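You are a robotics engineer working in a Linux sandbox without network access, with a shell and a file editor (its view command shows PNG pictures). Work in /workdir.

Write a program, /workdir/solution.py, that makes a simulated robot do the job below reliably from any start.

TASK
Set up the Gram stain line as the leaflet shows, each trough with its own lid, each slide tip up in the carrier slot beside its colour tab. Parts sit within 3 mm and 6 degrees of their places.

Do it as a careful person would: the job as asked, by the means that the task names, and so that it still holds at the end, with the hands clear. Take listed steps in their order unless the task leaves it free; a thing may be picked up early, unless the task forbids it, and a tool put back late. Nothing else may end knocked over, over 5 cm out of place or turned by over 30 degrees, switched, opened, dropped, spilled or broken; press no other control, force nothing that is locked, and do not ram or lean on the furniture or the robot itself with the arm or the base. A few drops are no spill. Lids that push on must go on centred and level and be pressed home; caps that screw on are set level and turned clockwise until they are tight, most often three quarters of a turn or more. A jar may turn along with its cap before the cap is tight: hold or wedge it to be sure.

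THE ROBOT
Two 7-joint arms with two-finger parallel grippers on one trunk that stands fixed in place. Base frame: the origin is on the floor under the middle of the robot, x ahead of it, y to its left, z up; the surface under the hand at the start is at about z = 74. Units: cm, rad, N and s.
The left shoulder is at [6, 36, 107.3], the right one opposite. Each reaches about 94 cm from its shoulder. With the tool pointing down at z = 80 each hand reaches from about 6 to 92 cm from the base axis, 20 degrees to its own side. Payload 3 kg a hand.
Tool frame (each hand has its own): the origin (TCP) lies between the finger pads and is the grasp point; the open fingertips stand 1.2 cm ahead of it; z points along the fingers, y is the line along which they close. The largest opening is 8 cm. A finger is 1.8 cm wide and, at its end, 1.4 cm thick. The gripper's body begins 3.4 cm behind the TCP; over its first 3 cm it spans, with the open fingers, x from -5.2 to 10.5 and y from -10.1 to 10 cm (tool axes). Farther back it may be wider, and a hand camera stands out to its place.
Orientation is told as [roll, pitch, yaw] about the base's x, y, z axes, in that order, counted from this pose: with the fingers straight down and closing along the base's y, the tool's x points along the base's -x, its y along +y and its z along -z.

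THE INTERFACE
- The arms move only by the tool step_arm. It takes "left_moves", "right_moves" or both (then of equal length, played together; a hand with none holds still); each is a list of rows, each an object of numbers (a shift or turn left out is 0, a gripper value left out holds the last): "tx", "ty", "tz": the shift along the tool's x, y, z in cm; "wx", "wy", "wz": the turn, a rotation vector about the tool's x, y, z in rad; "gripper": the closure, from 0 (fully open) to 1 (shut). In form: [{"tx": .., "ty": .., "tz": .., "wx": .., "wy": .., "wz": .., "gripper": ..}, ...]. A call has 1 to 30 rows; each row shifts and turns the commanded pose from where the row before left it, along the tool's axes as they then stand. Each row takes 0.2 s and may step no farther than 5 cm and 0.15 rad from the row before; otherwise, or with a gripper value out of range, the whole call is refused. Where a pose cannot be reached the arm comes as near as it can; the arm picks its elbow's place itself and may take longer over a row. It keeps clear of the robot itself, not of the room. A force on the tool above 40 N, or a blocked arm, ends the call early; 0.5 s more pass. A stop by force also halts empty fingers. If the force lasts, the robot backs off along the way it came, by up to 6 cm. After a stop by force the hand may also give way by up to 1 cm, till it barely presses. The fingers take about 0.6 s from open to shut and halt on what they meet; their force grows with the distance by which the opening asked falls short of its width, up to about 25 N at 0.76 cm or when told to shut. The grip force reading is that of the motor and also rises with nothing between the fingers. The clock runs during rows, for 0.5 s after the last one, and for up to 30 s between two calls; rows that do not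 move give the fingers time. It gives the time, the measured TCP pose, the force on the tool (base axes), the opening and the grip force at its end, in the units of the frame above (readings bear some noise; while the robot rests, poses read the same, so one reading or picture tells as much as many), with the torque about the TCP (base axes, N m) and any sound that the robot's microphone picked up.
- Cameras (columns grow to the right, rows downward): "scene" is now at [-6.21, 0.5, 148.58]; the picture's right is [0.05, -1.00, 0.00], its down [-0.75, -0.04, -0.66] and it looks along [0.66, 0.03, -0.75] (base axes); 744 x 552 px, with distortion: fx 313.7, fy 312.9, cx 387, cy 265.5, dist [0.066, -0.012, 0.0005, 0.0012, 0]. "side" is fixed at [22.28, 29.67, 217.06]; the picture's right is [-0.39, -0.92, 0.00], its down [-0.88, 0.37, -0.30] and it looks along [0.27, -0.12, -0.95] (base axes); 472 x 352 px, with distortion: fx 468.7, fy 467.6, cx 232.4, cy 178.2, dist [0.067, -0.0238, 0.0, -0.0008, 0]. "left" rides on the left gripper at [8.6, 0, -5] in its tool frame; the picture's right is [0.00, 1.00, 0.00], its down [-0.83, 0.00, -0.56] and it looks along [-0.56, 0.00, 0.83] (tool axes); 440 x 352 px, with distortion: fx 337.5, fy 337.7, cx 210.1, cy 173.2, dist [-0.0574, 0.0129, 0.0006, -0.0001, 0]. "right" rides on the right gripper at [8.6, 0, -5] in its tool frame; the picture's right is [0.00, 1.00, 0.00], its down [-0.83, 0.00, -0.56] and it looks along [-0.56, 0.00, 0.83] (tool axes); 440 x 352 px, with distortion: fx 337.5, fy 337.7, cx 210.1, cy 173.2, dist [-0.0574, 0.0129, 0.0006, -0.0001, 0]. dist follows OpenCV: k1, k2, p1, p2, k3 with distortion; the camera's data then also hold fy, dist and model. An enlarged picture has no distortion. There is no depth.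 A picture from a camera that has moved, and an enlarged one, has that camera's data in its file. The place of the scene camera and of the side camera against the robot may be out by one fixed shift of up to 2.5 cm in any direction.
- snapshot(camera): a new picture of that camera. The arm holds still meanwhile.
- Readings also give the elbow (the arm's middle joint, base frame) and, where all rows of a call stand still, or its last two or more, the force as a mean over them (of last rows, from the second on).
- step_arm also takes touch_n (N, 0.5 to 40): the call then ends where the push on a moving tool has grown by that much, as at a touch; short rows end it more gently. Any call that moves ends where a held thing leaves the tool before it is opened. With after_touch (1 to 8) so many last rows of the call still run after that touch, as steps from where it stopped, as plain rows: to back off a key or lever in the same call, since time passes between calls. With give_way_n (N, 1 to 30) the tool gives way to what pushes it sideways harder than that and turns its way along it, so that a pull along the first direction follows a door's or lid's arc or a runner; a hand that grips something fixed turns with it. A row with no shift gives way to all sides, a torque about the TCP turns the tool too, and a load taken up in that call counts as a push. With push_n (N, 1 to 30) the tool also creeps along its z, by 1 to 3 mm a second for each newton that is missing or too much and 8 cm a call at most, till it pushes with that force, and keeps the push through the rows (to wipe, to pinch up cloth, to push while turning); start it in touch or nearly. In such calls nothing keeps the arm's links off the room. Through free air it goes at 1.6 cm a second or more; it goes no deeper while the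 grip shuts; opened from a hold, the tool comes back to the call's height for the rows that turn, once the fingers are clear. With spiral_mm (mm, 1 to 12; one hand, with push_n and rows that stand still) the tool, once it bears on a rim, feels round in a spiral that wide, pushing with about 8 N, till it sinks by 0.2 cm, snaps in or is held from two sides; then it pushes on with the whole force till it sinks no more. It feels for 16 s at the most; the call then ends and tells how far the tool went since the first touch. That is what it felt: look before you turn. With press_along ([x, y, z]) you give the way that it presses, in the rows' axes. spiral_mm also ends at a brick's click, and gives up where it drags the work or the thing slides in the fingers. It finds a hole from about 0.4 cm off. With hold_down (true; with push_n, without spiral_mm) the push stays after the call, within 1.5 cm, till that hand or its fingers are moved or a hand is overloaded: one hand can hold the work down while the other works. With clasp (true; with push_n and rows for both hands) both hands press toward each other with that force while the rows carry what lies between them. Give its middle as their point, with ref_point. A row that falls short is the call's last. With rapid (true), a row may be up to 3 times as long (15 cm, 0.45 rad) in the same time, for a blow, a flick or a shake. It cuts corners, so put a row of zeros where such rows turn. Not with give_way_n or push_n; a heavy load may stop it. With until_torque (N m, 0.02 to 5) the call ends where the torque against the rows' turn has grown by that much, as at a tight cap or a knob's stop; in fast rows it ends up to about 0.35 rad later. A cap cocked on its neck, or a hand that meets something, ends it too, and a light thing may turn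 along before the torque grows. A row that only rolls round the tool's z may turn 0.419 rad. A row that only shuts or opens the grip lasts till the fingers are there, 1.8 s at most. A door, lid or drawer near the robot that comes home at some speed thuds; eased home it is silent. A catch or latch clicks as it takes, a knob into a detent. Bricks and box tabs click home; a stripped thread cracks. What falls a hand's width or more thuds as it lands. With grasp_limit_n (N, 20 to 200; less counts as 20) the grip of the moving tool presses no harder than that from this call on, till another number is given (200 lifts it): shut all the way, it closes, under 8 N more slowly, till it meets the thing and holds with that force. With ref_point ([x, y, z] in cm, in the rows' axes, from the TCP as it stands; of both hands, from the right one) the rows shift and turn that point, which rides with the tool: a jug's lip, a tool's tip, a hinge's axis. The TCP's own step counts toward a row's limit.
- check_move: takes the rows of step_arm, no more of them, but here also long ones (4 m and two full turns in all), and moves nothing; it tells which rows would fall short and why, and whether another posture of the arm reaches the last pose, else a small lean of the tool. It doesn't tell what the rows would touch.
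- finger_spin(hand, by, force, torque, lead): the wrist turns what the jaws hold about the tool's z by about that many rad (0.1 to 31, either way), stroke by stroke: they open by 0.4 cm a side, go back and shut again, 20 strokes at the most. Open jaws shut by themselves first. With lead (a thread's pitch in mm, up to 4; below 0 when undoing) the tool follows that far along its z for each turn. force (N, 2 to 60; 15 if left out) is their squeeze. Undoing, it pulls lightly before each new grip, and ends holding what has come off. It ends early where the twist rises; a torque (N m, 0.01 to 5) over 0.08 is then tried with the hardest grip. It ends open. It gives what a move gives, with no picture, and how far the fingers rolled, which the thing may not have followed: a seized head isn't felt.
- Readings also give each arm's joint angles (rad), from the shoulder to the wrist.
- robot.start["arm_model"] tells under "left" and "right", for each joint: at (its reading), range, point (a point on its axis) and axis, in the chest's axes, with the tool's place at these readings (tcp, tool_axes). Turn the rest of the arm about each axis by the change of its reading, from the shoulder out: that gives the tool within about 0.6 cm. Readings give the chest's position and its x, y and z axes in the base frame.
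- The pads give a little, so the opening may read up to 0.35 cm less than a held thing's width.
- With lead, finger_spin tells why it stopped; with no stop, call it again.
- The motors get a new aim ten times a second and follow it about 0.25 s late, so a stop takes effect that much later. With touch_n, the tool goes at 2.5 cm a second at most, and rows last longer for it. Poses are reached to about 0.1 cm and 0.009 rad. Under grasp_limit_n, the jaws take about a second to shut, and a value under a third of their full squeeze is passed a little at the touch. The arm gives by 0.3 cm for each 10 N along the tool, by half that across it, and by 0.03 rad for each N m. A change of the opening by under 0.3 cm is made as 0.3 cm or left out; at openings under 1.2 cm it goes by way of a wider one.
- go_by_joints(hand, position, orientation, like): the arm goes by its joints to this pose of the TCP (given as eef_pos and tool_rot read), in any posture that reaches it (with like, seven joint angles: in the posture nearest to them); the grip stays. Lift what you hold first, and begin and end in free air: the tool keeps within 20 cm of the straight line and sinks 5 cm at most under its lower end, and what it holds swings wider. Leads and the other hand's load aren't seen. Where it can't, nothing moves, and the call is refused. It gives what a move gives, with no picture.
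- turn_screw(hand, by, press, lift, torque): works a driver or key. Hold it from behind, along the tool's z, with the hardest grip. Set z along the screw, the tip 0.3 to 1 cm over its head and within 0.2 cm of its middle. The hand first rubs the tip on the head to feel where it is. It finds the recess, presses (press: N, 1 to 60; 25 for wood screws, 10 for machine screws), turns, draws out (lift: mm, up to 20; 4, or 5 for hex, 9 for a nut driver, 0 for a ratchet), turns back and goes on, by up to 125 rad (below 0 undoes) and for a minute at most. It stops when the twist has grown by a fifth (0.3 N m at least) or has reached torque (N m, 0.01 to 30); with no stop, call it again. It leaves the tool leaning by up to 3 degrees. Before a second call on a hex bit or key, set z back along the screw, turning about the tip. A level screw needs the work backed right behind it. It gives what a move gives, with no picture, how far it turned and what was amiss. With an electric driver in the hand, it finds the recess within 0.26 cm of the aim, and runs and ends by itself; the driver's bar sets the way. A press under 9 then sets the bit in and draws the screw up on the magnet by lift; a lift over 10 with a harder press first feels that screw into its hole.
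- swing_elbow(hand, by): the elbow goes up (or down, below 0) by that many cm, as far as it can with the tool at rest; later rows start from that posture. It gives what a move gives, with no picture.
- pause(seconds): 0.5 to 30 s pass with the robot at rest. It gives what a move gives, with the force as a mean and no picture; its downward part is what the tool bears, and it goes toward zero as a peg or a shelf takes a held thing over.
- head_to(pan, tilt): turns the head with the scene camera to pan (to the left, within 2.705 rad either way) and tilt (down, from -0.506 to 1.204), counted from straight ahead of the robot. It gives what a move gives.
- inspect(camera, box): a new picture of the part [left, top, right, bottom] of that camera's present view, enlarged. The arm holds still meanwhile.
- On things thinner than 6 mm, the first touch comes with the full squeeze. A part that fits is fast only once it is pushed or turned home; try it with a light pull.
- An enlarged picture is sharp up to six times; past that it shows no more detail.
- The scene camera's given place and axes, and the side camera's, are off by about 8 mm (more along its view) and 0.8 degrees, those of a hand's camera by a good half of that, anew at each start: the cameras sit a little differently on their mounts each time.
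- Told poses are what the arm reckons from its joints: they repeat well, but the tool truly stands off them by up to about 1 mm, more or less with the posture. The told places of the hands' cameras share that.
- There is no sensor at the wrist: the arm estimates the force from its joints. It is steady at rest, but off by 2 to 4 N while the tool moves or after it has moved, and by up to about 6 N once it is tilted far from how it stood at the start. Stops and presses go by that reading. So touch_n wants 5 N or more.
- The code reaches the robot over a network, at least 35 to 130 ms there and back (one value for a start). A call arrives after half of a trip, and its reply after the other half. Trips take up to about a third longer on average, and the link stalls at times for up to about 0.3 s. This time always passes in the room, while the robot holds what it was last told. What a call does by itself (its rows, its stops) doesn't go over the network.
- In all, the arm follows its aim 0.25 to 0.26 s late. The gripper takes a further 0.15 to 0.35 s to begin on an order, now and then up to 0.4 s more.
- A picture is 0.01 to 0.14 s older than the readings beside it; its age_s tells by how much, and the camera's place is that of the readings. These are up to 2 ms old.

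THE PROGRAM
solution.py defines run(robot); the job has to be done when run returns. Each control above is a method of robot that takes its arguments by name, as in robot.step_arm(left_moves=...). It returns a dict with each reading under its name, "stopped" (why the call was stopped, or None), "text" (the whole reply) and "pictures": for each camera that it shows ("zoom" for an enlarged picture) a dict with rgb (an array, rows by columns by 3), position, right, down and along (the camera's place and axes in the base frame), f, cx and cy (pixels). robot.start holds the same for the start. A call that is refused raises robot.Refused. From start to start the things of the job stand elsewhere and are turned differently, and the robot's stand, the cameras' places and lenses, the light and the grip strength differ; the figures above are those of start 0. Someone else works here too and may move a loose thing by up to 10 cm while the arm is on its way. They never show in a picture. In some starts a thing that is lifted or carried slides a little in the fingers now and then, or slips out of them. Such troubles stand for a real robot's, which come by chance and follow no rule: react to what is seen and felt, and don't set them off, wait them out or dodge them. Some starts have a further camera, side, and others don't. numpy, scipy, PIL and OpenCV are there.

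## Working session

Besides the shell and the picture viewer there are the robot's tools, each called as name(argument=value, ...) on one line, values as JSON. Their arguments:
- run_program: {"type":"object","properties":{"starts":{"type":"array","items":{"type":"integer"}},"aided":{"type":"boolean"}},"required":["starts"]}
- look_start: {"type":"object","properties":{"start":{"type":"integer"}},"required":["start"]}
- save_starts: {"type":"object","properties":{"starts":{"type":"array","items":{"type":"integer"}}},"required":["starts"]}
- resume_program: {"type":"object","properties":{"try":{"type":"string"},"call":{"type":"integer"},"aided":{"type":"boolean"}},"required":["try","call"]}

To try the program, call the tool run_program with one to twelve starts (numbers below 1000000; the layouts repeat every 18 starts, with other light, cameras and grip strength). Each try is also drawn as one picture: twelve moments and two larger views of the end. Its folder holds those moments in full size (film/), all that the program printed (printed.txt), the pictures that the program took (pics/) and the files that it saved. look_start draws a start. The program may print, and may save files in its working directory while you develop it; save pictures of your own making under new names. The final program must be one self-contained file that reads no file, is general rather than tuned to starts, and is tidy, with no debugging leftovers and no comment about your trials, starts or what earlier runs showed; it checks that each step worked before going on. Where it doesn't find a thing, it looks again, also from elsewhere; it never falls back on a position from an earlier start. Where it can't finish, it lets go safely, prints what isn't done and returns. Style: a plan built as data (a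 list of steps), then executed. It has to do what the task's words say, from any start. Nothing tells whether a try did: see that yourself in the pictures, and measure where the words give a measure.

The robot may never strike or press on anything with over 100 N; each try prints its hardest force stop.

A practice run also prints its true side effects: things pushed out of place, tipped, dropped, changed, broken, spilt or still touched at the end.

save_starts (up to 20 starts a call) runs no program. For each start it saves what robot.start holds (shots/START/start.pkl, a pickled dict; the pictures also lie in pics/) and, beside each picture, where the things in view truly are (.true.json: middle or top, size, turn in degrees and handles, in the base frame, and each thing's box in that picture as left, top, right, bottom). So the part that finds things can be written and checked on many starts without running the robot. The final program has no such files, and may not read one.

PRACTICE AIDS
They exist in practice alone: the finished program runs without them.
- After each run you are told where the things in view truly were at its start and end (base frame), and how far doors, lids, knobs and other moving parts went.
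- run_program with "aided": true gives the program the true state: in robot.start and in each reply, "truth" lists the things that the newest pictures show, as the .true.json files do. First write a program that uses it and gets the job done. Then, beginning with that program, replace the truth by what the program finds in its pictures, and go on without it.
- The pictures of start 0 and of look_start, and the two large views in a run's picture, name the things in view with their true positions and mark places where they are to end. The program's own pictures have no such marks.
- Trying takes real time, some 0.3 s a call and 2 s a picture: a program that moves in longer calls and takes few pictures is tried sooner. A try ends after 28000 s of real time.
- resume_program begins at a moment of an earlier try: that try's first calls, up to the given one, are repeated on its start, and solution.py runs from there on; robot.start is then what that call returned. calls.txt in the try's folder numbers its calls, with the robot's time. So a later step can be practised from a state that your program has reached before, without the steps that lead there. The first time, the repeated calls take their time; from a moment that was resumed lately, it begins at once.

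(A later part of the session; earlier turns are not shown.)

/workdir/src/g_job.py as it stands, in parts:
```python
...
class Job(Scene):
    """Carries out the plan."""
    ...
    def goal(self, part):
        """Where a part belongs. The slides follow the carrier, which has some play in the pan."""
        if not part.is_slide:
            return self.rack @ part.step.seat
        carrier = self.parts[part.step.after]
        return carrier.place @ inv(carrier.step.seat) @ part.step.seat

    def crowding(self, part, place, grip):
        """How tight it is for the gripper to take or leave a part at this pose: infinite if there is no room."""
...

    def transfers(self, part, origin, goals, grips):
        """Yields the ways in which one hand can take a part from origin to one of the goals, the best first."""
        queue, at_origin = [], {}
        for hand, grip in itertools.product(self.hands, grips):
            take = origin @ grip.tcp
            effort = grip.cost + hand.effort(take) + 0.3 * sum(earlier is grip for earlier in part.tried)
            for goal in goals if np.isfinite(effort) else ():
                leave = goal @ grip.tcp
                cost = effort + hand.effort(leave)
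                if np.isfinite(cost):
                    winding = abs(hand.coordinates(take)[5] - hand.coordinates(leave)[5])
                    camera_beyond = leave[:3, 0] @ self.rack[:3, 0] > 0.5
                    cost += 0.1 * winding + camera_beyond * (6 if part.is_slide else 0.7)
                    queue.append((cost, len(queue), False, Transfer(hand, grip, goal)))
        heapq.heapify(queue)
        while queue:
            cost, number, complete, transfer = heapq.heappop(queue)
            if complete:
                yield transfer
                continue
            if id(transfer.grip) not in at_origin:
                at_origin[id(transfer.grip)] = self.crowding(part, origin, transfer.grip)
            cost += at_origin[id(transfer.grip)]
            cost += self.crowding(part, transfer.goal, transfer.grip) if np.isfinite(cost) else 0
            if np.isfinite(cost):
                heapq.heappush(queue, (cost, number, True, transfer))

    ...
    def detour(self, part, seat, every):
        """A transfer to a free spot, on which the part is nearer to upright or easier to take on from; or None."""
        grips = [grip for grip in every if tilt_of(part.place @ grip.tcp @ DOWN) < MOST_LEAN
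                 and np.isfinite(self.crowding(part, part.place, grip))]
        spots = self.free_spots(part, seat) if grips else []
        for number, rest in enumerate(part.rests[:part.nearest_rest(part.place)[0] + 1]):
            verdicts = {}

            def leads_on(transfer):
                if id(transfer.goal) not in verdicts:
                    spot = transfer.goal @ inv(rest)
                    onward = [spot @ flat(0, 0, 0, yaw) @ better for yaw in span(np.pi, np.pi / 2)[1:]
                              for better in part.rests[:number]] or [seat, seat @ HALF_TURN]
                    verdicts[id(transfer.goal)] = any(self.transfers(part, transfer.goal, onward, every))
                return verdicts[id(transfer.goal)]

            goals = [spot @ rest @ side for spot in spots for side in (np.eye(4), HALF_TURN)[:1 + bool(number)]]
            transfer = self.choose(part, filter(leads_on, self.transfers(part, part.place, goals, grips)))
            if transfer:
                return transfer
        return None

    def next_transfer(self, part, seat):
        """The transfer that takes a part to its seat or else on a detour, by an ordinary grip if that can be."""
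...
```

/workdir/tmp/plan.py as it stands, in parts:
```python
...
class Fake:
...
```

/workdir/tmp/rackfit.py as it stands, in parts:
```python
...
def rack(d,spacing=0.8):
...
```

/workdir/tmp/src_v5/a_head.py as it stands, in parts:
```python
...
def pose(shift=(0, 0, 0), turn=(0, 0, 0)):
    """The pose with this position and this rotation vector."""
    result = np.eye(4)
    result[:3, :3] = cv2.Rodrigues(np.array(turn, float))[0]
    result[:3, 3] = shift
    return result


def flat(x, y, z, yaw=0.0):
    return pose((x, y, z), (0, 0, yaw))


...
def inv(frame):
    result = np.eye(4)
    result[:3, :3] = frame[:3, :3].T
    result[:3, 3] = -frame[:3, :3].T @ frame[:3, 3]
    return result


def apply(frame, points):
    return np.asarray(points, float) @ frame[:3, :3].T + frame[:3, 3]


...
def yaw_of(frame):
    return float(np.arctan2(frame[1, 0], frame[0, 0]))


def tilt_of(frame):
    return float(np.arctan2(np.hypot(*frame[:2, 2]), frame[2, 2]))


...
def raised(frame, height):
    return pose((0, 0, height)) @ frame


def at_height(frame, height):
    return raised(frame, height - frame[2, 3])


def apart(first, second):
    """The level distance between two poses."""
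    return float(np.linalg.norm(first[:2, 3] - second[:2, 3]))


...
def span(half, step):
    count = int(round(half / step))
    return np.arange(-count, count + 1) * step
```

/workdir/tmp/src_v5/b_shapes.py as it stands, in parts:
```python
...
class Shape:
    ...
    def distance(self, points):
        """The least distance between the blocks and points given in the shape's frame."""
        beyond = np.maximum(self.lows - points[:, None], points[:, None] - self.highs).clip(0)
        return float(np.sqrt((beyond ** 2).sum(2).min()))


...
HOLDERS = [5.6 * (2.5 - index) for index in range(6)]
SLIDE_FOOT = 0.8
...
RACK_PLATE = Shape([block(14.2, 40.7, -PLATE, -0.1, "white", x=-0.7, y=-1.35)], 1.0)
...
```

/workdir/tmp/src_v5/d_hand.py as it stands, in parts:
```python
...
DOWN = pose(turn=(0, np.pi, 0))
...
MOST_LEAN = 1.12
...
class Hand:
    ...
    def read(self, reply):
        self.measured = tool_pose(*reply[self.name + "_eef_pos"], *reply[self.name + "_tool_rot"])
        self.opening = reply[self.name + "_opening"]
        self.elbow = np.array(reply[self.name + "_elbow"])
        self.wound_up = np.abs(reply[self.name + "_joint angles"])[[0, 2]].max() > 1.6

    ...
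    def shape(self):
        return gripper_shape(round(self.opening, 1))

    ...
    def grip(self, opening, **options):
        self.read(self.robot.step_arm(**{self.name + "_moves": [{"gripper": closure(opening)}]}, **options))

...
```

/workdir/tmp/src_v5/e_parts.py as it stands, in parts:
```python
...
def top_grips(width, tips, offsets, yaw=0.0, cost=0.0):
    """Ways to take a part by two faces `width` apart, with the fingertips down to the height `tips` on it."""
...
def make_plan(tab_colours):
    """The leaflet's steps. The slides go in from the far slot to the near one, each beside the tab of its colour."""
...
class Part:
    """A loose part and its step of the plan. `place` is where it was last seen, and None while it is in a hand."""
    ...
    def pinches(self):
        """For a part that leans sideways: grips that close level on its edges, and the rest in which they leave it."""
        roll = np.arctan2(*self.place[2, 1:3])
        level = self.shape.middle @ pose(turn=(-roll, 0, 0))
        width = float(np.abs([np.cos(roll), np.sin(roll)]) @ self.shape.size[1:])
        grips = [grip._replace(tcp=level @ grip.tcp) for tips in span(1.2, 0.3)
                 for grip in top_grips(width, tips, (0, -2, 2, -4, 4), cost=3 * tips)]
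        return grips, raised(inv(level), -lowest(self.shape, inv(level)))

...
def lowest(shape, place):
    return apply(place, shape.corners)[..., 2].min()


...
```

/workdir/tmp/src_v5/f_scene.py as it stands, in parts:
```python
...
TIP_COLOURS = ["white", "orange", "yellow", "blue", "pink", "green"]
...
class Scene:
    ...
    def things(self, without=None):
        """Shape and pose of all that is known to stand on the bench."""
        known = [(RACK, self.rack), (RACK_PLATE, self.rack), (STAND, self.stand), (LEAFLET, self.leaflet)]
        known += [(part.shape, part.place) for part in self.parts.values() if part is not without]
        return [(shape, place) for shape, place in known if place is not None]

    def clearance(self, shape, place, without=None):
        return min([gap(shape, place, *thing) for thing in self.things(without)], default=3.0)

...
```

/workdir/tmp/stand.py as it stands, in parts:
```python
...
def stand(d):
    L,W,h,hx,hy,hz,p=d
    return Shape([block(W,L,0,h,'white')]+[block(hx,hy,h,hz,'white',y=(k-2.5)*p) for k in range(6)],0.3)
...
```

```bash
cd /workdir && cat src/f_scene.py; cat build.sh; cat tmp/p9.py; cat tmp/dumpstate.py; ls src tmp | head -120
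```

```text
# ---------------------------------------------------------------- the bench

TIP_COLOURS = ["white", "orange", "yellow", "blue", "pink", "green"]
# Views of the rack for a hand's camera: how far toward the hand's side it looks, distance, yaw and pitch.
RACK_VIEWS = [(0, 44, 0, 0.1), (8, 24, 0, -0.35), (8, 24, 1.1, 0), (8, 24, 0, 0.4), (8, 24, -1.1, 0), (2, 19, 0, 0)]
# Points of bare bench and the middles of the patches in which parts are looked for, in the rack's frame.
BARE_BENCH = np.array([(x, y, -PLATE) for x in np.arange(-17, 10, 1.0) for y in np.arange(-45, 45, 1.0)
                       if x < -9 or x > 7 or abs(y) > 24])
PATCHES = [[(x, y) for x in (-11, 8, 27) for y in (side - 18, side, side + 18)] for side in (44, 0, -44)]


class Scene:
    """The robot, and what it knows of the bench."""

    def __init__(self, robot):
        self.robot = robot
        self.hands = [Hand(robot, "left"), Hand(robot, "right")]
        self.head = Camera()
        self.overview = robot.start["pictures"]["scene"]
        self.rack = self.stand = self.leaflet = None
        self.parts = {}

    def level(self):
        return self.rack[2, 3] - PLATE if self.rack is not None else BENCH_HEIGHT

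    def things(self, without=None):
        """Shape and pose of all that is known to stand on the bench."""
        known = [(RACK, self.rack), (RACK_PLATE, self.rack), (STAND, self.stand), (LEAFLET, self.leaflet)]
        known += [(part.shape, part.place) for part in self.parts.values() if part is not without]
        return [(shape, place) for shape, place in known if place is not None]

    def clearance(self, shape, place, without=None):
        return min([gap(shape, place, *thing) for thing in self.things(without)], default=3.0)

    def route(self, hand, start, end, load=None, held=None):
        """The two corners of the lowest way from start to end that passes clear over everything."""
        bodies = [(hand.shape(), np.eye(4))]
        floor = self.level() + 9
        if load is not None:
            bodies.append((load.shape, held))
            floor = 1 + max([highest(part.shape, part.place) for part in self.parts.values() if part is not load
                             and part.place is not None and not part.seated and not part.is_slide],
                            default=self.level() + 1)
        for rise in range(20):
            corners = [raised(tool, max(0, *(rise + floor - lowest(shape, tool @ offset) for shape, offset in bodies)))
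                       for tool in (start, end)]
            if all(min(self.clearance(shape, tool @ offset, load), lowest(shape, tool @ offset) - self.level()) > 0.99
                   for tool in hand.leg(*corners, 2.0) for shape, offset in bodies):
                break
        return corners

    def travel(self, hand, end, opening=None):
        """Takes an empty hand to a pose above the things, with the other hand out of its way."""
        self.park_all(but=hand)
        hand.move(self.route(hand, hand.aim, end) + [end], opening=opening)
        hand.raise_elbow()

    def park(self, hand):
        if hand.resting():
            return
        with suppress(Trouble):
            hand.move(self.route(hand, hand.aim, hand.rest) + [hand.rest], opening=FULL_OPENING)
            hand.raise_elbow()
        if hand.wound_up or not hand.resting():
            with suppress(Trouble):
                hand.move([at_height(hand.aim, max(hand.aim[2, 3], hand.rest[2, 3]))])
            hand.unwind()

    def park_all(self, but=None):
        for hand in self.hands:
            if hand is not but:
                self.park(hand)

    def look(self, hand):
        view = hand.camera.view(hand.picture())
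        view.things = self.things() + [(Shape(finger_blocks(hand.opening)), hand.aim)]
        return view

    def zoom(self, points):
        """An enlarged picture from the head that holds these points."""
        whole = self.head.view(self.overview)
        pixels = whole.project(points)
        low = pixels.min(0).clip(0, whole.size - 41)
        high = pixels.max(0).clip(low + 40, whole.size - 1)
        return self.robot.inspect(camera="scene", box=[int(edge) for edge in (*low, *high)])["pictures"]["zoom"]

    def watch(self, frame, half_x, half_y, height):
        """A view from the head of the space that stands on this rectangle."""
        box = list(itertools.product((-half_x, half_x), (-half_y, half_y), (0, height)))
        view = self.head.view(self.zoom(apply(frame, box)))
        view.things = self.things()
        return view

    def turn_head(self, pan):
        self.robot.head_to(pan=float(pan), tilt=self.robot.start["head pan, tilt"][1])
        self.overview = self.robot.snapshot(camera="scene")["pictures"]["scene"]

    def find_rack(self):
        """Finds the rack roughly with the head, which turns from side to side if need be, and then faces it."""
        for pan in (0, 0.6, -0.6):
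            self.turn_head(pan)
            middle = flat(0, 0, 0, pan) @ flat(55, 0, BENCH_HEIGHT + PLATE)
            self.head.balance(self.overview, apply(middle @ flat(10, 0, 0), BARE_BENCH))
            place, score = match(self.head.view(self.overview), RACK, pose(middle[:3, 3]), 35, span(0.5, 0.05), 0.3)
            self.head.balance(self.overview, apply(place, BARE_BENCH))
            view = self.watch(place, 14, 30, 2)
            place, score = match(view, RACK, place, 9, span(0.06, 0.015), 0.25)
            if score * settle(view, RACK, place, (1.5, 1.5, 1.5, 0.015, 0.015, 0.03), (8, 6, 4, 3, 2))[1] > 0.15:
                self.rack = place
                self.turn_head(np.arctan2(place[1, 3], place[0, 3]))
                return
        raise Trouble("the rack was not found")

    def calibrate(self, hand, first):
        """Finds how a hand's camera sits, from several views of the rack. The first hand also places the rack."""
        pictures = []
        for aside, distance, yaw, pitch in RACK_VIEWS:
            tool = hand.facing(apply(self.rack, (0, aside * hand.side, 0)), distance, yaw_of(self.rack) + yaw, pitch)
            if np.isfinite(hand.strain(tool)) and hand.can_follow([tool]):
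                self.travel(hand, tool)
                pictures.append(hand.picture())
                if len(pictures) == 1:
                    hand.camera.balance(pictures[0], apply(self.rack, BARE_BENCH))
                    if first:
                        self.rack = match(hand.camera.view(pictures[0]), RACK, self.rack, 9, span(0.06, 0.015), 0.25)[0]
                        hand.camera.balance(pictures[0], apply(self.rack, BARE_BENCH))
        views = [hand.camera.view(picture) for picture in pictures]
        for view in views:
            view.things = [(Shape(finger_blocks(hand.opening)), view.told @ inv(CAMERA_MOUNT))]
        rack_spread = (1.5, 1.5, 0.1, 0.02) if first else (0.15, 0.15, 0.05, 0.003)
        sights = [(view, RACK, lambda v, view=view: (view.told @ nudge(v), self.rack @ flat(*v[6:]))) for view in views]
        values, shares = fit(sights, (0.5, 0.5, 0.6, 0.012, 0.012, 0.012, *rack_spread), (16, 10, 6, 4, 3, 2))
        if len(views) < 3 or np.median(shares) < 0.5:
            raise Trouble(f"the {hand.name} camera could not be calibrated")
        hand.camera.correction = nudge(values)
        if first:
            self.rack = self.rack @ flat(*values[6:])
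        self.park(hand)

    def calibrate_head(self):
        view = self.watch(self.rack, 16, 30, 2)
        apparent = match(view, RACK, self.rack, 9, span(0.06, 0.015), 0.25)[0]
        rough = inv(view.told) @ self.rack @ inv(apparent) @ view.told
        view.pose = view.told @ rough
        values, _ = fit([(view, RACK, lambda v: (view.told @ rough @ nudge(v), self.rack))],
                        (1.5, 1.5, 1.5, 0.015, 0.015, 0.015), (6, 4, 3, 2))
        self.head.correction = rough @ nudge(values)
        self.head.balance(self.overview, apply(self.rack, BARE_BENCH))

    def find_leaflet(self):
        """Finds the leaflet, so that the hands can keep clear of it."""
        behind = at_height(self.rack @ flat(24, 0, 0), self.level())
        view = self.watch(behind @ flat(4, 0, 0), 20, 36, 24)
        leaflet, score = match(view, LEAFLET, behind @ LEAFLET_LEAN, 18, span(0.4, 0.05), 0.8)
        if score > 0.3:
            self.leaflet = track(view, LEAFLET, leaflet, (0.8, 0.8, 0, 0, 0.02, 0.04), leaflet @ inv(LEAFLET_LEAN))[0]

    def find_stand(self):
        """Finds the slide stand, with the head or else a hand. Returns the colours of the tabs and of the slides."""
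        behind = at_height(self.rack @ flat(14, 0, 0), self.level())
        dots = np.array(list(itertools.product((-0.2, 0, 0.2), (-0.6, 0, 0.6))))
        tabs = [apply(self.rack, [(x + a, TAB_ROW + b, 1.0) for a, b in dots]) for x in SLOTS]
        for view in itertools.chain([self.watch(behind @ flat(-4, 0, 0), 14, 27, 8)],
                                    self.peer(apply(behind, (-6, -3, 2)), 48, (-0.6, 0.6, 0))):
            stand = match(view, STAND, behind, 10, span(0.3, 0.03), 0.3)[0]
            stand, share = settle(view, STAND, stand, (0.4, 0.4, 0, 0, 0, 0.02), (6, 4, 2))
            tips = [apply(stand, [(0, y + b, SLIDE_FOOT + 6.5 + a) for a, b in dots]) for y in HOLDERS]
            colours, likenesses = zip(*(read_colours(view, patches, TIP_COLOURS) for patches in (tabs, tips)))
            if min(share, *likenesses) > 0.25:
                self.stand = stand
                return colours
        raise Trouble("the slide stand or the colour tabs could not be made out")

    def regions(self):
        return [[at_height(self.rack @ flat(x, y, 0), self.level()) for x, y in patches] for patches in PATCHES]

    def survey(self):
        """Looks over the whole bench with the head for the parts, as they stand at first."""
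        regions = [(self.watch(middles[4], 30, 30, 6), middles) for middles in self.regions()]
        for part in self.parts.values():
            if part.place is None:
                finds = []
                for view, middles in regions:
                    view.things = self.things()
                    finds.append(search(view, part.shape, middles, 10))
                place, merit = max(finds, key=lambda find: find[1])
                part.lost = merit < 0.3
                part.place = None if part.lost else place

    def peer(self, target, distance, turns):
        """Yields views of a point from the nearer hand's camera, with the wrist turned this far from its easy yaw."""
        hand = min(self.hands, key=lambda hand: np.linalg.norm(hand.shoulder - target))
        for turn in turns:
            for pitch in (0, -0.3, 0.3):
                tool = hand.facing(target, distance, hand.easy_yaw(pose(target)) + turn, pitch)
                if (np.isfinite(hand.strain(tool)) and self.clearance(gripper_shape(FULL_OPENING), tool) > 2
                        and hand.can_follow([tool])):
                    self.travel(hand, tool, FULL_OPENING)
                    yield self.look(hand)
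                    break

    def outlooks(self, part):
        """Yields views in which to look for a part, each with the middles of the patches to be searched in it."""
        if part.place is not None:
            self.park_all()
            middle = flat(*part.place[:2, 3], self.level())
            yield self.watch(middle, 20, 20, 8), [middle @ flat(x, y, 0) for x in (-6, 6) for y in (-6, 6)]
        for middles in self.regions():
            self.park_all()
            yield self.watch(middles[4], 30, 30, 6), middles
        for middles in self.regions():
            for view in self.peer(middles[1][:3, 3] + (10, 0, 0), 48, (0,)):
                yield view, middles

    def examine(self, part, lead, guesses):
        """Looks from all round at the place of a lead, to tell how a part lies there. Returns its pose, or None."""
        shape, target = part.shape, (lead @ part.shape.middle)[:3, 3]
        views = list(self.peer(target, 25, (-2, -0.7, 0.7, 2)))
        for view in views:
            view.things = [thing for thing in view.things if thing[0] is not shape]
        return self.identify(views, part, target, guesses) if len(views) > 1 else None

    def identify(self, views, part, target, guesses):
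        """Finds the pose of a part that may lie any way up, and lean on other things."""
        shape = part.shape
        finds = [align(views, shape, guess, (0.3, 0.3, 0.3, 0.03, 0.03, 0.03)) for guess in guesses]
        for rest in part.rests[:3] if not part.is_slide and max(merit for _, merit in finds) < 0.8 else ():
            spot = flat(*target[:2], self.level()) @ rest
            leads = [match(view, shape, raised(spot, height), 8, span(1.5, 0.2), 0.4, wary)[0]
                     for view in views for height, wary in ((0, True), (1.6, True), (1.6, False), (7, True))]
            leads.sort(key=lambda lead: -sum(rate(view, shape, lead, lead[None], 8)[0] for view in views))
            finds += [align(views, shape, lead, (0.6, 0.6, 0.6, 0.2, 0.2, 0.12), 10) for lead in leads[:2]]
        place, merit = max(finds, key=lambda find: find[1])
        for again in range(4):
            place, merit = part.refit(views, place)
            if again and not 0.3 < merit < 0.8:
                break
        # An open trough has much the same outline as one with its lid on.
        covering = part.step.kind == "lid" and place[2, 3] > self.level() + 5
        return place if merit > (0.8 if covering else 0.55) else None

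    def find_again(self, part, seat):
        """Looks for a part near where it was last, then over the whole bench. Returns its pose."""
        tried = []
        for lead in self.leads(part, seat):
            if all(apart(lead, other) > 4 for other in tried):
                tried.append(lead)
                guesses = [guess for guess in (lead, part.place, seat) if guess is not None and apart(lead, guess) < 6]
                place = self.examine(part, lead, guesses)
                if place is not None:
                    flattened = part.flattened(place, self.level())
                    return place if flattened is None else flattened
        raise Trouble("it was not found")

    def leads(self, part, seat):
        """Yields rough poses at which a lost part may be, the likeliest first."""
        last = [] if part.place is None else [part.place]
        if part.is_slide or last and apart(part.place, seat) < 2:
            yield from last + [seat]
        for view, middles in self.outlooks(part) if not part.is_slide else ():
            view.things = self.things(part)
            place, score = max((match(view, part.shape, middle @ rest, 10, span(1.5, 0.25), 0.5)
                                for middle in middles for rest in part.rests[:3]), key=lambda found: found[1])
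            if score > 0.3:
                yield place
            yield from last
            last = []


#!/bin/bash
cd /workdir; cat src/*.py > solution.py; if [ "$1" != final ]; then cat devtail.py >> solution.py; fi; if [ "$1" = chaos ]; then sed -i "s/^CHAOS = 0/CHAOS = 1/" solution.py; fi; python -m py_compile solution.py && python -m pyflakes solution.py 2>/dev/null | head
from tmp.idb import *
for f in files('021*'):
    j,part,views,d=case(f)
    if part.step.kind!='drip pan': continue
    for t,pl in d['views'][0]['things']:
        if t=='STAND': j.stand=pl
        if t=='LEAFLET': j.leaflet=pl
    part.place=d['result']; seat=j.goal(part)
    for tr in itertools.islice(j.transfers(part,part.place,[seat,seat@HALF_TURN],part.kind.grips+part.kind.rescues),3): print(tr.hand.name,tr.grip.width,(part.place@tr.grip.tcp)[:3,3],tilt_of(part.place@tr.grip.tcp@DOWN))
"""RUN:CALL ... -> tmp/states.pkl : the job's state when that call has returned"""
import sys,os,pickle,tempfile,base64,zlib
sys.path.insert(0,'/workdir')
from tmp.replay import *
from multiprocessing import Pool
class Stop(BaseException): pass
def one(arg):
    run,call=arg.split(':'); call=int(call)
    os.chdir(tempfile.mkdtemp()); ns={}; src=open('/workdir/runs/%s/solution.py'%run).read()
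    exec(compile(src,'s','exec'),ns); ns['_draw']=lambda *a:None; ns['_log']=lambda *a:None; ns['print']=lambda *a:None
    ns['_pk']=type('x',(),dict(dump=staticmethod(lambda *a:None)))
    import glob; ids=sorted(glob.glob('/workdir/runs/%s/id_*.pk'%run)); queue=[pickle.load(open(f,'rb'))['result'] for f in ids]
    ns['Scene'].identify=lambda *a:queue.pop(0)
    jobs=[]; init=ns['Job'].__init__
    def i2(s,r): jobs.append(s); init(s,r)
    ns['Job'].__init__=i2
    class R(Replay):
        def __getattr__(s,name):
            if s.n>=call: raise Stop
            return Replay.__getattr__(s,name)
    r=R(run)
    try: ns['run'](r)
    except Stop: pass
    j=jobs[0]; L=lambda a:None if a is None else np.asarray(a).tolist()
    st=dict(rack=L(j.rack),stand=L(j.stand),leaflet=L(j.leaflet),cams=[(L(c.correction),L(c.bench_colour)) for c in [h.camera for h in j.hands]+[j.head]],
      parts={k:(L(p.place),bool(p.seated),bool(p.lost)) for k,p in j.parts.items()},start={k:r.start[k] for k in ('chest position','arm_model','left_joint angles','right_joint angles','head pan, tilt')},
      pos=r.R[r.n][2].get('left_eef_pos'),clock=r.R[r.n][2].get('clock'))
    print(arg,r.n,r.R[r.n][0],st['clock'],[k for k,v in st['parts'].items() if not v[1]],flush=True); return st
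if __name__=='__main__':
    with Pool(2) as P: S=P.map(one,sys.argv[1:],1)
    open('/workdir/tmp/states.py','w').write('_STATES = '+repr(S)+'''
_prepare = Job.prepare
_init = Job.__init__
def __init__(self, robot):
    st = min(_STATES, key=lambda s: abs(s['clock'] - robot.start['clock'])); self.st = st
    robot.start = {**robot.start, **st['start']}; robot.start['pictures'] = robot.snapshot(camera='scene')['pictures']; _init(self, robot)
def prepare(self):
    st = self.st; A = lambda a: None if a is None else np.array(a)
    self.rack, self.stand, self.leaflet = A(st['rack']), A(st['stand']), A(st['leaflet'])
    for c, (a, b) in zip([h.camera for h in self.hands] + [self.head], st['cams']): c.correction, c.bench_colour = A(a), A(b)
    self.parts = {(s.kind, s.colour): Part(s) for s in make_plan(TIP_COLOURS)}
    for k, (pl, se, lo) in st['parts'].items(): p = self.parts[k]; p.place, p.seated, p.lost, p.dropped = A(pl), se, lo, True
Job.prepare, Job.__init__ = prepare, __init__
''')
src:
a_head.py
b_shapes.py
c_vision.py
d_hand.py
e_parts.py
f_scene.py
g_job.py

tmp:
a1.py
a10.out
a10.py
a11.py
a12.py
a2.py
a3.py
a4.py
a5.py
a6.py
a7.py
a8.py
a9.py
bench.py
c1.py
c2.py
cal.pkl
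calR.pkl
cases_009_start1.pkl
cases_009_start2.pkl
cases_010_start10.pkl
cases_010_start11.pkl
cases_010_start13.pkl
cases_010_start14.pkl
cases_010_start3.pkl
cases_010_start4.pkl
cases_010_start5.pkl
cases_010_start6.pkl
cases_010_start7.pkl
cases_010_start8.pkl
cases_010_start9.pkl
cmd.py
col.py
d2.py
d3.py
d4.py
db.py
dd.txt
dims.py
dims2.py
doubt.py
drift_012_start20.pkl
drift_012_start21.pkl
drift_012_start22.pkl
drift_012_start23.pkl
drift_012_start25.pkl
drift_012_start27.pkl
drift_012_start28.pkl
drift_012_start29.pkl
drift_012_start30.pkl
drift_012_start42.pkl
drift_012_start44.pkl
dumpdrift.py
dumpseat.py
dumpstate.py
dups.txt
e1.txt
e2.txt
ev.py
hang.py
idb.py
j007.pkl
lab.py
lab2.py
leaf.py
m0.png
m1.png
m2.png
mkcases.py
only.py
p1.txt
p2.py
p2.txt
p9.py
plan.py
prep_009_start1.pkl
prep_009_start2.pkl
prep_010_start10.pkl
prep_010_start11.pkl
prep_010_start13.pkl
prep_010_start14.pkl
prep_010_start3.pkl
prep_010_start4.pkl
prep_010_start5.pkl
prep_010_start6.pkl
prep_010_start7.pkl
prep_010_start8.pkl
prep_010_start9.pkl
prof
rackfit.py
replay.py
s0.png
s1.png
s1.py
s2.png
s2.py
s3.py
scal.pkl
seat
src_v1
src_v2
src_v3
src_v4
src_v5
stand.py
states.py
t1.py
t2.py
t3.py
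t4.py
```

```bash
cd /workdir && cat tmp/idb.py; cat py; ls shots | head -30; nproc; cat devtail.py | head -80; sed -n 225,250p runs/025_start77/calls.txt
```

```text
"""offline identification on the dumped views"""
from dev import *
setup(globals())
class Fake:
    Refused=KeyError
    start=start(0)
def case(f):
    d=pickle.load(open(f,'rb')); j=Job(Fake()); j.rack=d['rack']
    j.parts={(s.kind,s.colour):Part(s) for s in make_plan(TIP_COLOURS)}
    views=[]
    for dv in d['views']:
        v=View.__new__(View); v.__dict__.update(dv); v.rgb=dv['rgb'].astype(np.float32); v.blurred={}
        v.things=[(globals()[t] if isinstance(t,str) else j.parts[t].shape if isinstance(t,tuple) else Shape(finger_blocks(t)),pl) for t,pl in dv['things']]
        for t,pl in dv['things']:
            if isinstance(t,tuple): j.parts[t].place=pl
        views.append(v)
    return j,j.parts[d['key']],views,d
def files(pat='*'): return sorted(glob.glob('/workdir/runs/%s/id_*.pk'%pat))
def name(f): return f.split('/')[-2].replace('_start','s')+':'+f[f.rindex('_')+1:-3]
def byname(n):
    r,k=n.split(':'); a,b=r.split('s'); return '/workdir/runs/%s_start%s/id_%03d.pk'%(a,b,int(k))
def error(part,place,t): return np.linalg.norm((place@part.shape.middle)[:3,3]-t['centre']), np.degrees(tilt_of(place))-t.get('tilt',0)
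if __name__=='__main__':
    ims=[]
    for n in sys.argv[1:]:
        j,part,views,d=case(byname(n)); print(n,d['truth'])
        ims+=[draw(v,[(part.shape,d['result'])] if d['result'] is not None else [],1,1.3,flip=True) for v in views]+[Image.new('RGB',(10,10))]*(4-len(views))
    cat(ims,cols=4)
#!/bin/bash
cd /workdir; PYTHONPATH=$PYTHONPATH:/workdir exec python "$@"
0
1
10
11
12
13
14
15
16
17
2
3
4
5
6
7
8
9
2


# ================================================================ dev hooks
import pickle as _pk, os as _os, time as _tm, traceback as _tb
from PIL import Image as _I, ImageDraw as _D
np.set_printoptions(precision=2, suppress=True, linewidth=200)
_S = dict(n=0, clock=0, pic=0, t0=_tm.time(), rec=[])
def _log(*a):
    with open('log.txt', 'a') as f: print('%5.1f' % _S['clock'], *a, file=f)
def _pp(T):
    if T is None: return 'None'
    e = Rotation.from_matrix(T[:3, :3]).as_euler('xyz'); return '[%.2f %.2f %.2f|%.3f %.3f %.3f]' % (*T[:3, 3], *e)
def _true(p):
    c = p.step.colour; t = _S.get('T', {}).get({'trough': c + ' stain trough', 'lid': c + ' trough lid', 'drip pan': 'drip pan', 'carrier': 'slide carrier', 'slide': c + '-tipped slide'}[p.step.kind])
    return 'TRUE %s yaw %s tilt %s z %s' % (t['centre'], t.get('yaw'), t.get('tilt'), t.get('foot_top_z')) if t else ''
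class _Proxy:
    def __init__(s, r): s._r = r; s.start = r.start; s.Refused = r.Refused
    def __getattr__(s, name):
        def call(**kw):
            rep = getattr(s._r, name)(**kw); _S['n'] += 1
            _S['clock'] = rep.get('clock', _S['clock'])
            if _S['clock'] > 1500 or _tm.time() - _S['t0'] > 3000: raise SystemError('dev budget')
            for t in rep.get('truth', ()): _S.setdefault('T', {})[t['name']] = t
            with open('rec.pk', 'ab') as f: _pk.dump((name, kw, rep), f)
            if name == 'step_arm':
                h = 'left' if 'left_moves' in kw else 'right'
                _log('  #%d' % _S['n'], h[0], len(kw[h + '_moves']), {k: v for k, v in kw.items() if 'moves' not in k} or '', rep[h + '_eef_pos'], rep[h + '_tool_rot'], 'F', rep[h + '_force'], 'o', rep[h + '_opening'], (rep['stopped'] or '').split('): ')[-1][:32], [k + str(v)[:80] for k, v in rep.items() if 'out of reach' in k] or '', [str(v) for k, v in rep.items() if 'sound' in k or 'hear' in k] or '')
            elif name == 'go_by_joints': _log('  #%d UNWIND' % _S['n'], rep[kw['hand'] + '_joint angles'], rep['stopped'])
            elif name == 'swing_elbow': _log('  #%d swing' % _S['n'], rep[kw['hand'] + '_elbow'], rep[kw['hand'] + '_joint angles'])
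            elif name == 'check_move' and 'short' in rep['text']: _log('  #%d check' % _S['n'], rep['text'])
            return rep
        return call
def _draw(view, items, tag):
    im = np.clip(view.rgb * 150, 0, 255); I = _I.fromarray((255 * (im / 255) ** 0.8).astype(np.uint8)); d = _D.Draw(I)
    for sh, pl in items:
        line = outline(view, sh, pl)
        if len(line.points):
            for u, v in view.project(apply(pl, line.points)): d.point([u + .5, v + .5], fill=(0, 255, 0))
    if view.size[0] == 440: I = I.rotate(180)
    _D.Draw(I).text((2, 2), '%d %s' % (_S['n'], tag), fill=(255, 255, 0)); _os.makedirs('ov', exist_ok=True)
    _S['pic'] += 1; I.save('ov/%03d_%03d_%s.jpg' % (_S['n'], _S['pic'], tag), quality=88)
_track, _settle, _fit, _align = track, settle, fit, align
def track(view, shape, place, spread, pivot=None):
    r = _track(view, shape, place, spread, pivot); pv = flat(*place[:3, 3], yaw_of(place)) if pivot is None else pivot
    _log('    track', shape.colour, _pp(inv(pv) @ r[0] @ inv(place) @ pv), '%.2f' % r[1]); _draw(view, [(shape, r[0])], 'track'); return r
def settle(view, shape, place, spread, reaches=(4, 3, 2), pivot=None):
    r = _settle(view, shape, place, spread, reaches, pivot)
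    if view.size[0] == 440 or len(shape.blocks) > 5 or spread[0] == 0.15: _log('    settle', shape.colour, _pp(r[0]), '%.2f' % r[1]); _draw(view, [(shape, r[0])], 'settle')
    return r
def fit(sights, spread, reaches=(5, 3, 2), start=None):
    r = _fit(sights, spread, reaches, start)
    if len(spread) != 6 or spread[0] == 1.5: _log('    fit', np.array2string(r[0], precision=3), np.array(r[1]))
    return r
def _tag(job, sh):
    for n in ('RACK', 'RACK_PLATE', 'STAND', 'LEAFLET'):
        if sh is globals()[n]: return n
    for k, p in job.parts.items():
        if p.shape is sh: return k
    return float(2 * abs(sh.highs[0, 1]))
def _dumpview(job, v): return dict({k: getattr(v, k) for k in ('told', 'pose', 'focal', 'centre', 'distortion', 'size')}, rgb=v.rgb.astype(np.float16), things=[(_tag(job, sh), pl) for sh, pl in v.things])
def _truth(p):
    c = p.step.colour; return _S.get('T', {}).get({'trough': c + ' stain trough', 'lid': c + ' trough lid', 'drip pan': 'drip pan', 'carrier': 'slide carrier', 'slide': c + '-tipped slide'}[p.step.kind])
_identify = Scene.identify
def identify(self, views, part, target, guesses):
    t = _tm.process_time(); r = _identify(self, views, part, target, guesses)
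    _pk.dump(dict(views=[_dumpview(self, v) for v in views], key=(part.step.kind, part.step.colour), target=target, guesses=guesses, truth=_truth(part), result=r, rack=self.rack), open('id_%03d.pk' % _S['n'], 'wb'))
    _log('IDENT', part.name, len(views), 'target', target, r is not None and ((r @ part.shape.middle)[:3, 3], 'tilt %.0f' % np.degrees(tilt_of(r))), _true(part), '(%.0fs)' % (_tm.process_time() - t))
    return r
Scene.identify = identify
def _wrap(cls, name, show=None):
    f = getattr(cls, name)
    def g(self, *a, **k):
        t = _tm.process_time(); r = f(self, *a, **k)
        _log(name, *[x.name for x in a if hasattr(x, 'name')], show(self, r, *a) if show else '', '(%.1fs)' % (_tm.process_time() - t)); return r
    setattr(cls, name, g)
_wrap(Scene, 'find_rack', lambda s, r: _pp(s.rack)); _wrap(Scene, 'calibrate', lambda s, r, h: (_pp(s.rack), h.camera.bench_colour))
_wrap(Scene, 'find_stand', lambda s, r: (r, _pp(s.stand), _pp(s.leaflet)))
_wrap(Scene, 'survey', lambda s, r: [p.name for p in s.parts.values() if p.lost]); _wrap(Scene, 'find_again', lambda s, r, *a: _pp(r)); _wrap(Job, 'review', lambda s, r: [p.name for p in s.parts.values() if not p.seated]); _wrap(Job, 'free_spots', lambda s, r, *a: len(r))
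_wrap(Job, 'choose', lambda s, r, *a: r and (r.hand.name, r.grip.width, _pp(r.goal @ r.grip.tcp @ DOWN), _pp(a[0].place @ r.grip.tcp @ DOWN)))
_wrap(Job, 'inspect_seat', lambda s, r, v, p: (p.seated, _pp(p.place))); _wrap(Job, 'detour'); _wrap(Job, 'recover')
225 398.0 s step_arm
226 399.3 s step_arm
227 399.4 s snapshot
228 404.3 s step_arm
229 404.4 s snapshot
230 408.7 s step_arm
231 408.7 s snapshot
232 410.7 s step_arm
233 410.8 s snapshot
234 414.5 s step_arm
235 415.6 s step_arm
236 417.6 s step_arm
237 417.7 s snapshot
238 425.7 s check_move
239 427.9 s step_arm
240 428.7 s check_move
241 428.7 s snapshot
242 432.9 s step_arm
243 434.6 s step_arm
244 434.6 s snapshot
245 437.3 s step_arm
246 438.9 s step_arm
247 440.9 s step_arm
248 444.8 s step_arm
249 446.1 s swing_elbow
250 446.2 s inspect
```

```bash
cd /workdir && cat > tmp/mc.py <<'EOF'
"""How often is there a transfer for a part that has fallen near the rack?"""
from tmp.idb import *
import time
from multiprocessing import Pool
def scene(key):
    j=Job(Fake()); j.rack=flat(65.2,-4.9,74.5); j.stand=flat(77.5,-6,74)
    j.parts={(s.kind,s.colour):Part(s) for s in make_plan(TIP_COLOURS)}
    for k,p in j.parts.items():
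        if k==key: break
        p.place,p.seated=j.goal(p),True
    for c,y in zip(TIP_COLOURS,HOLDERS): j.parts['slide',c].place=j.stand@flat(0,y,SLIDE_FOOT)
    j.choose=lambda part,tr: next(iter(tr),None)
    def free_spots(part,seat):
        ms=[at_height(j.rack@flat(x,y,0),74) for x,y in ((-14,-20),(-14,20),(0,-32),(0,32),(-14,-12))]
        sp=[m@flat(0,0,0,a) for m in ms for a in np.arange(12)*np.pi/6]
        return [s for s in sp if j.clearance(part.shape,s,part)>2]
    j.free_spots=free_spots
    return j,j.parts[key]
def solve(j,part):
    try:
        tr=j.next_transfer(part,j.goal(part)); return 'direct' if apart(tr.goal,j.goal(part))<0.01 else 'detour'
    except Trouble: return 'NONE'
def dense(shape):
    return np.vstack([np.array(list(itertools.product(*[np.linspace(l,h,max(2,int((h-l)/0.5))) for l,h in zip(b.low,b.high)]))) for b in shape.blocks])
def sample(j,part,rng):
    pts=dense(part.shape)
    while True:
        n=rng.choice(len(part.rests),p=[.55,.05,.3,.1] if len(part.rests)>1 else [1])
        yaw=rng.uniform(-np.pi,np.pi) if rng.random()<0.6 else np.pi/2+rng.normal(0,0.1)
        pl=at_height(j.rack@flat(rng.uniform(-16,-6),rng.uniform(-26,24),0,yaw),74)@part.rests[n]
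        c=min(s.distance(apply(inv(p)@pl,pts)) for s,p in j.things(part))
        if 0.02<c<2: return n,pl
def one(a):
    key,seed=a; j,part=scene(key); n,part.place=sample(j,part,np.random.default_rng(seed)); t=time.process_time()
    r=solve(j,part); q=inv(j.rack)@part.place@part.shape.middle
    return key,seed,int(n),r,q[:2,3].round(1),round(np.degrees(yaw_of(inv(j.rack)@part.place@inv(part.rests[n])))),round(time.process_time()-t,1)
if __name__=='__main__':
    j,part=scene(('carrier','black'))
    part.place=flat(56.1,-0.4,76.05,np.pi/2)@pose(turn=(np.pi/2+0.14,0,0))@inv(part.shape.middle); t=time.time()
    print(part.place[:3,2],lowest(part.shape,part.place),solve(j,part),time.time()-t)
    keys=[('trough','red'),('lid','red'),('drip pan','teal'),('carrier','black')]
    with Pool(2) as P: R=P.map(one,[(k,s) for k in keys for s in range(int(sys.argv[1]))],1)
    for k in keys:
        print(k,Counter(r[3] for r in R if r[0]==k),'max time',max(r[-1] for r in R if r[0]==k))
        for r in R:
            if r[0]==k and r[3]=='NONE': print('   ',r[1:])
EOF
time ./py tmp/mc.py 40
```

```text
[ 0.99 -0.   -0.14] 74.03038791192205 NONE 27.064332485198975
('trough', 'red') Counter({'direct': 32, 'detour': 8}) max time 2.6
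('lid', 'red') Counter({'direct': 40}) max time 2.7
('drip pan', 'teal') Counter({'direct': 27, 'detour': 13}) max time 36.3
('carrier', 'black') Counter({'direct': 24, 'detour': 15, 'NONE': 1}) max time 60.3
    (23, 0, 'NONE', array([-9.8, 12.2]), 90, 38.5)
real	5m12.044s
user	9m43.184s
sys	0m4.179s
```

```bash
cd /workdir && cp -r src tmp/src_v5b && python - <<'EOF'
import re
p='src/e_parts.py'; s=open(p).read()
s=s.replace('''        """For a part that leans sideways: grips that close level on its edges, and the rest in which they leave it."""''',
'''        """For a part that leans or is hemmed in: level grips all along it, and the rest in which they leave it."""''')
s=s.replace('''top_grips(width, tips, (0, -2, 2, -4, 4), cost=3 * tips)]''','''top_grips(width, tips, span(4.4, 0.4), cost=3 * tips)]''')
open(p,'w').write(s)
p='src/g_job.py'; s=open(p).read()
s=s.replace('''    def transfers(self, part, origin, goals, grips):''','''    def with_room(self, part, grips):
        """Those of the grips for which there is room where the part lies."""
        return [grip for grip in grips if tilt_of(part.place @ grip.tcp @ DOWN) < MOST_LEAN
                and np.isfinite(self.crowding(part, part.place, grip))]

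    def transfers(self, part, origin, goals, grips):''')
s=s.replace('''        grips = [grip for grip in every if tilt_of(part.place @ grip.tcp @ DOWN) < MOST_LEAN
                 and np.isfinite(self.crowding(part, part.place, grip))]
''','''        grips = self.with_room(part, every)
''')
s=s.replace('''self.transfers(part, part.place, goals, grips))
        if not transfer:''','''self.transfers(part, part.place, goals, self.with_room(part, grips)))
        if not transfer:''')
open(p,'w').write(s)
EOF
diff -r src tmp/src_v5b; cat dev.py | head -20
cat > tmp/mc2.py <<'EOF'
from tmp.mc import *
def one2(seed):
    rng=np.random.default_rng(seed); j,part=scene(('carrier','black')); pts=dense(part.shape)
    while True:
        n=rng.integers(4); x=rng.uniform(-11,-7.7); yaw=np.pi/2+rng.normal(0,0.06)
        # leaning with one long edge on the plate where it reaches over it
        lean=0 if x<-9.7 else np.arcsin(0.5/np.clip(-7.8-(x-1.7),2.4,3.4))
        pl=j.rack@flat(x,rng.uniform(-14,18),0,yaw)@pose(turn=(n*np.pi/2+lean,0,0))@inv(part.shape.middle)
        pl=raised(pl,74-lowest(part.shape,pl))
        if min(s.distance(apply(inv(p)@pl,pts)) for s,p in j.things(part) if s is not RACK_PLATE)>0.02: break
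    part.place=pl; t=time.process_time()
    try:
        tr=j.next_transfer(part,j.goal(part)); g=part.place@tr.grip.tcp
        r='%s w%.1f crowd %.2f tool %s lean %.2f'%(tr.hand.name,tr.grip.width,j.crowding(part,pl,tr.grip),(inv(j.rack)@g)[:3,3].round(1),tilt_of(g@DOWN))
    except Trouble: r='NONE'
    q=inv(j.rack)@pl@part.shape.middle
    return '%d n%d %s yaw %.0f lean %.2f: %s (%.0fs)'%(seed,n,q[:2,3].round(1),np.degrees(yaw),lean,r,time.process_time()-t)
if __name__=='__main__':
    j,part=scene(('carrier','black'))
    part.place=flat(56.1,-0.4,76.05,np.pi/2)@pose(turn=(np.pi/2+0.14,0,0))@inv(part.shape.middle); t=time.time()
    print(solve(j,part),time.time()-t)
    with Pool(2) as P:
        for r in P.map(one2,range(int(sys.argv[1])),1): print(r)
EOF
time ./py tmp/mc2.py 30
```

```text
diff -r src/e_parts.py tmp/src_v5b/e_parts.py
115c115
<         """For a part that leans or is hemmed in: level grips all along it, and the rest in which they leave it."""
---
>         """For a part that leans sideways: grips that close level on its edges, and the rest in which they leave it."""
120c120
<                  for grip in top_grips(width, tips, span(4.4, 0.4), cost=3 * tips)]
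---
>                  for grip in top_grips(width, tips, (0, -2, 2, -4, 4), cost=3 * tips)]
diff -r src/g_job.py tmp/src_v5b/g_job.py
56,60d55
<     def with_room(self, part, grips):
<         """Those of the grips for which there is room where the part lies."""
<         return [grip for grip in grips if tilt_of(part.place @ grip.tcp @ DOWN) < MOST_LEAN
<                 and np.isfinite(self.crowding(part, part.place, grip))]
< 
122c117,118
<         grips = self.with_room(part, every)
---
>         grips = [grip for grip in every if tilt_of(part.place @ grip.tcp @ DOWN) < MOST_LEAN
>                  and np.isfinite(self.crowding(part, part.place, grip))]
151c147
<             transfer = self.choose(part, self.transfers(part, part.place, goals, self.with_room(part, grips)))
---
>             transfer = self.choose(part, self.transfers(part, part.place, goals, grips))
"""offline helpers"""
import glob,pickle,json,os,sys,time
import numpy as np
from PIL import Image, ImageDraw
def source(parts=None):
    return ''.join(open(f).read() for f in sorted(glob.glob('/workdir/src/*.py')) if parts is None or os.path.basename(f)[0] in parts)
def draw(view,items,scale=2,gain=1.0,flip=False,crop=None):
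    """items: (shape, place[, colour])"""
    g=draw.ns
    im=np.clip(view.rgb*150,0,255); im=(255*(im/255)**(1/gain)).astype(np.uint8)
    I=Image.fromarray(im).resize((im.shape[1]*scale,im.shape[0]*scale),Image.BICUBIC); d=ImageDraw.Draw(I)
    for it in items:
        line=g['outline'](view,it[0],it[1])
        if len(line.points)==0: continue
        px=(view.project(g['apply'](it[1],line.points))+0.5)*scale-0.5
        for (u,v),f in zip(px,line.faint): d.ellipse([u-.8,v-.8,u+.8,v+.8],fill=it[2] if len(it)>2 else (255,255,0) if f else (0,255,0))
    if crop: I=I.crop([c*scale for c in crop])
    return I.rotate(180) if flip else I
def cat(ims,out='/workdir/tmp/m0.png',cols=None):
    cols=cols or len(ims); w=max(i.width for i in ims);h=max(i.height for i in ims)
detour 58.36279535293579
Still running in the background as job /tmp/bash_jobs.1000/538bbbd8eec5 (pid 9270).
```

```bash
tail -34 /tmp/bash_jobs.1000/538bbbd8eec5/stdout; cat /tmp/bash_jobs.1000/538bbbd8eec5/stderr
```

```text
    return I.rotate(180) if flip else I
def cat(ims,out='/workdir/tmp/m0.png',cols=None):
    cols=cols or len(ims); w=max(i.width for i in ims);h=max(i.height for i in ims)
detour 58.36279535293579
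0 n3 [-10.1 -13.5] yaw 92 lean 0.00: right w3.4 crowd 0.65 tool [-10.  -17.6   2.3] lean 0.52 (3s)
1 n1 [-7.9 16.4] yaw 91 lean 0.21: left w3.4 crowd 0.25 tool [-7.7 20.5  2.6] lean 0.56 (1s)
2 n3 [-10.  -11.1] yaw 89 lean 0.00: right w3.4 crowd 0.41 tool [-10.1 -15.2   2.3] lean 0.52 (2s)
3 n3 [-10.2   4.6] yaw 91 lean 0.00: right w3.4 crowd 2.38 tool [-10.2   3.8   3.4] lean 0.00 (82s)
4 n2 [ -9.3 -11.4] yaw 96 lean 0.16: right w4.1 crowd 2.27 tool [ -9.2 -12.2   2.6] lean 0.42 (79s)
5 n2 [-8.3 -4.9] yaw 89 lean 0.21: left w4.2 crowd 2.42 tool [-8.3 -3.7  3.3] lean 0.00 (64s)
6 n1 [-9.9 -2. ] yaw 81 lean 0.00: left w3.4 crowd 2.59 tool [-10.   -2.8   3.4] lean 0.00 (77s)
7 n3 [-8.  -6.8] yaw 89 lean 0.21: right w4.1 crowd 2.91 tool [ -8.1 -11.2   3. ] lean 0.20 (66s)
8 n1 [-8.1  0. ] yaw 89 lean 0.21: left w4.1 crowd 2.40 tool [-8.2 -3.6  3.4] lean 0.00 (73s)
9 n1 [-10.1  10.9] yaw 84 lean 0.00: right w3.4 crowd 2.49 tool [-9.9 12.1  3.4] lean 0.00 (76s)
10 n3 [-10.3  -9.2] yaw 87 lean 0.00: right w3.4 crowd 0.31 tool [-10.5 -13.4   2.3] lean 0.52 (1s)
11 n0 [ -9.4 -13.1] yaw 94 lean 0.15: right w3.6 crowd 1.23 tool [ -9.1 -13.1   3.3] lean 0.34 (13s)
12 n2 [-7.9 -8.3] yaw 93 lean 0.21: right w4.2 crowd 1.93 tool [ -7.7 -11.9   2.4] lean 0.42 (62s)
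13 n3 [-8.2 -5.6] yaw 93 lean 0.21: left w4.1 crowd 2.25 tool [-8.3 -4.   3.4] lean 0.00 (56s)
14 n0 [-9.8 13.5] yaw 85 lean 0.00: right w3.6 crowd 2.49 tool [-10.   11.9   3.3] lean 0.00 (66s)
15 n3 [ -8.3 -12.6] yaw 85 lean 0.21: right w4.1 crowd 2.45 tool [ -8.2 -11.4   2.4] lean 0.30 (75s)
16 n2 [-9.6 -2.9] yaw 94 lean 0.15: right w4.1 crowd 2.00 tool [-9.5 -4.1  3.5] lean 0.00 (72s)
17 n2 [-10.5  -2.2] yaw 88 lean 0.00: right w3.6 crowd 2.47 tool [-10.5  -3.8   3.3] lean 0.00 (114s)
18 n3 [ -8.6 -11.4] yaw 92 lean 0.20: right w4.0 crowd 1.87 tool [ -8.6 -11.8   2.5] lean 0.42 (97s)
19 n2 [ -7.9 -12.1] yaw 91 lean 0.21: right w4.2 crowd 1.74 tool [ -8.  -11.7   2.4] lean 0.42 (100s)
20 n3 [-9.5  2.7] yaw 95 lean 0.15: left w3.9 crowd 2.49 tool [-9.5  3.5  3.3] lean 0.00 (86s)
21 n1 [ -9.  -11.1] yaw 84 lean 0.17: right w4.0 crowd 0.96 tool [ -9.4 -14.7   2.5] lean 0.00 (98s)
22 n3 [-10.3   6.9] yaw 86 lean 0.00: left w3.4 crowd 1.99 tool [-10.6   4.1   3.4] lean 0.00 (110s)
23 n0 [ -8.9 -10.4] yaw 90 lean 0.18: right w4.2 crowd 1.48 tool [ -8.9 -11.6   2.4] lean 0.42 (81s)
24 n1 [-9.7  2.2] yaw 86 lean 0.15: left w3.9 crowd 2.45 tool [-9.5  4.2  3.3] lean 0.00 (63s)
25 n2 [-11.   -2.2] yaw 88 lean 0.00: left w3.6 crowd 1.91 tool [-11.   -3.8   3.3] lean 0.00 (114s)
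26 n3 [-10.2   8.8] yaw 94 lean 0.00: left w3.4 crowd 2.24 tool [-10.4  11.2   3.4] lean 0.00 (83s)
27 n0 [-10.   -3.6] yaw 93 lean 0.00: left w3.6 crowd 2.40 tool [-9.9 -4.   3.3] lean 0.00 (79s)
28 n2 [ -8.1 -13. ] yaw 89 lean 0.21: right w4.2 crowd 1.10 tool [ -8.1 -11.8   2.7] lean 0.42 (81s)
29 n3 [-9.3 -5.5] yaw 89 lean 0.16: left w3.9 crowd 2.50 tool [-9.3 -3.9  3.3] lean 0.00 (76s)

real	18m48.337s
user	30m12.590s
sys	5m3.107s
```

```bash
cd /workdir && ./build.sh
```

```text
(no output)
```

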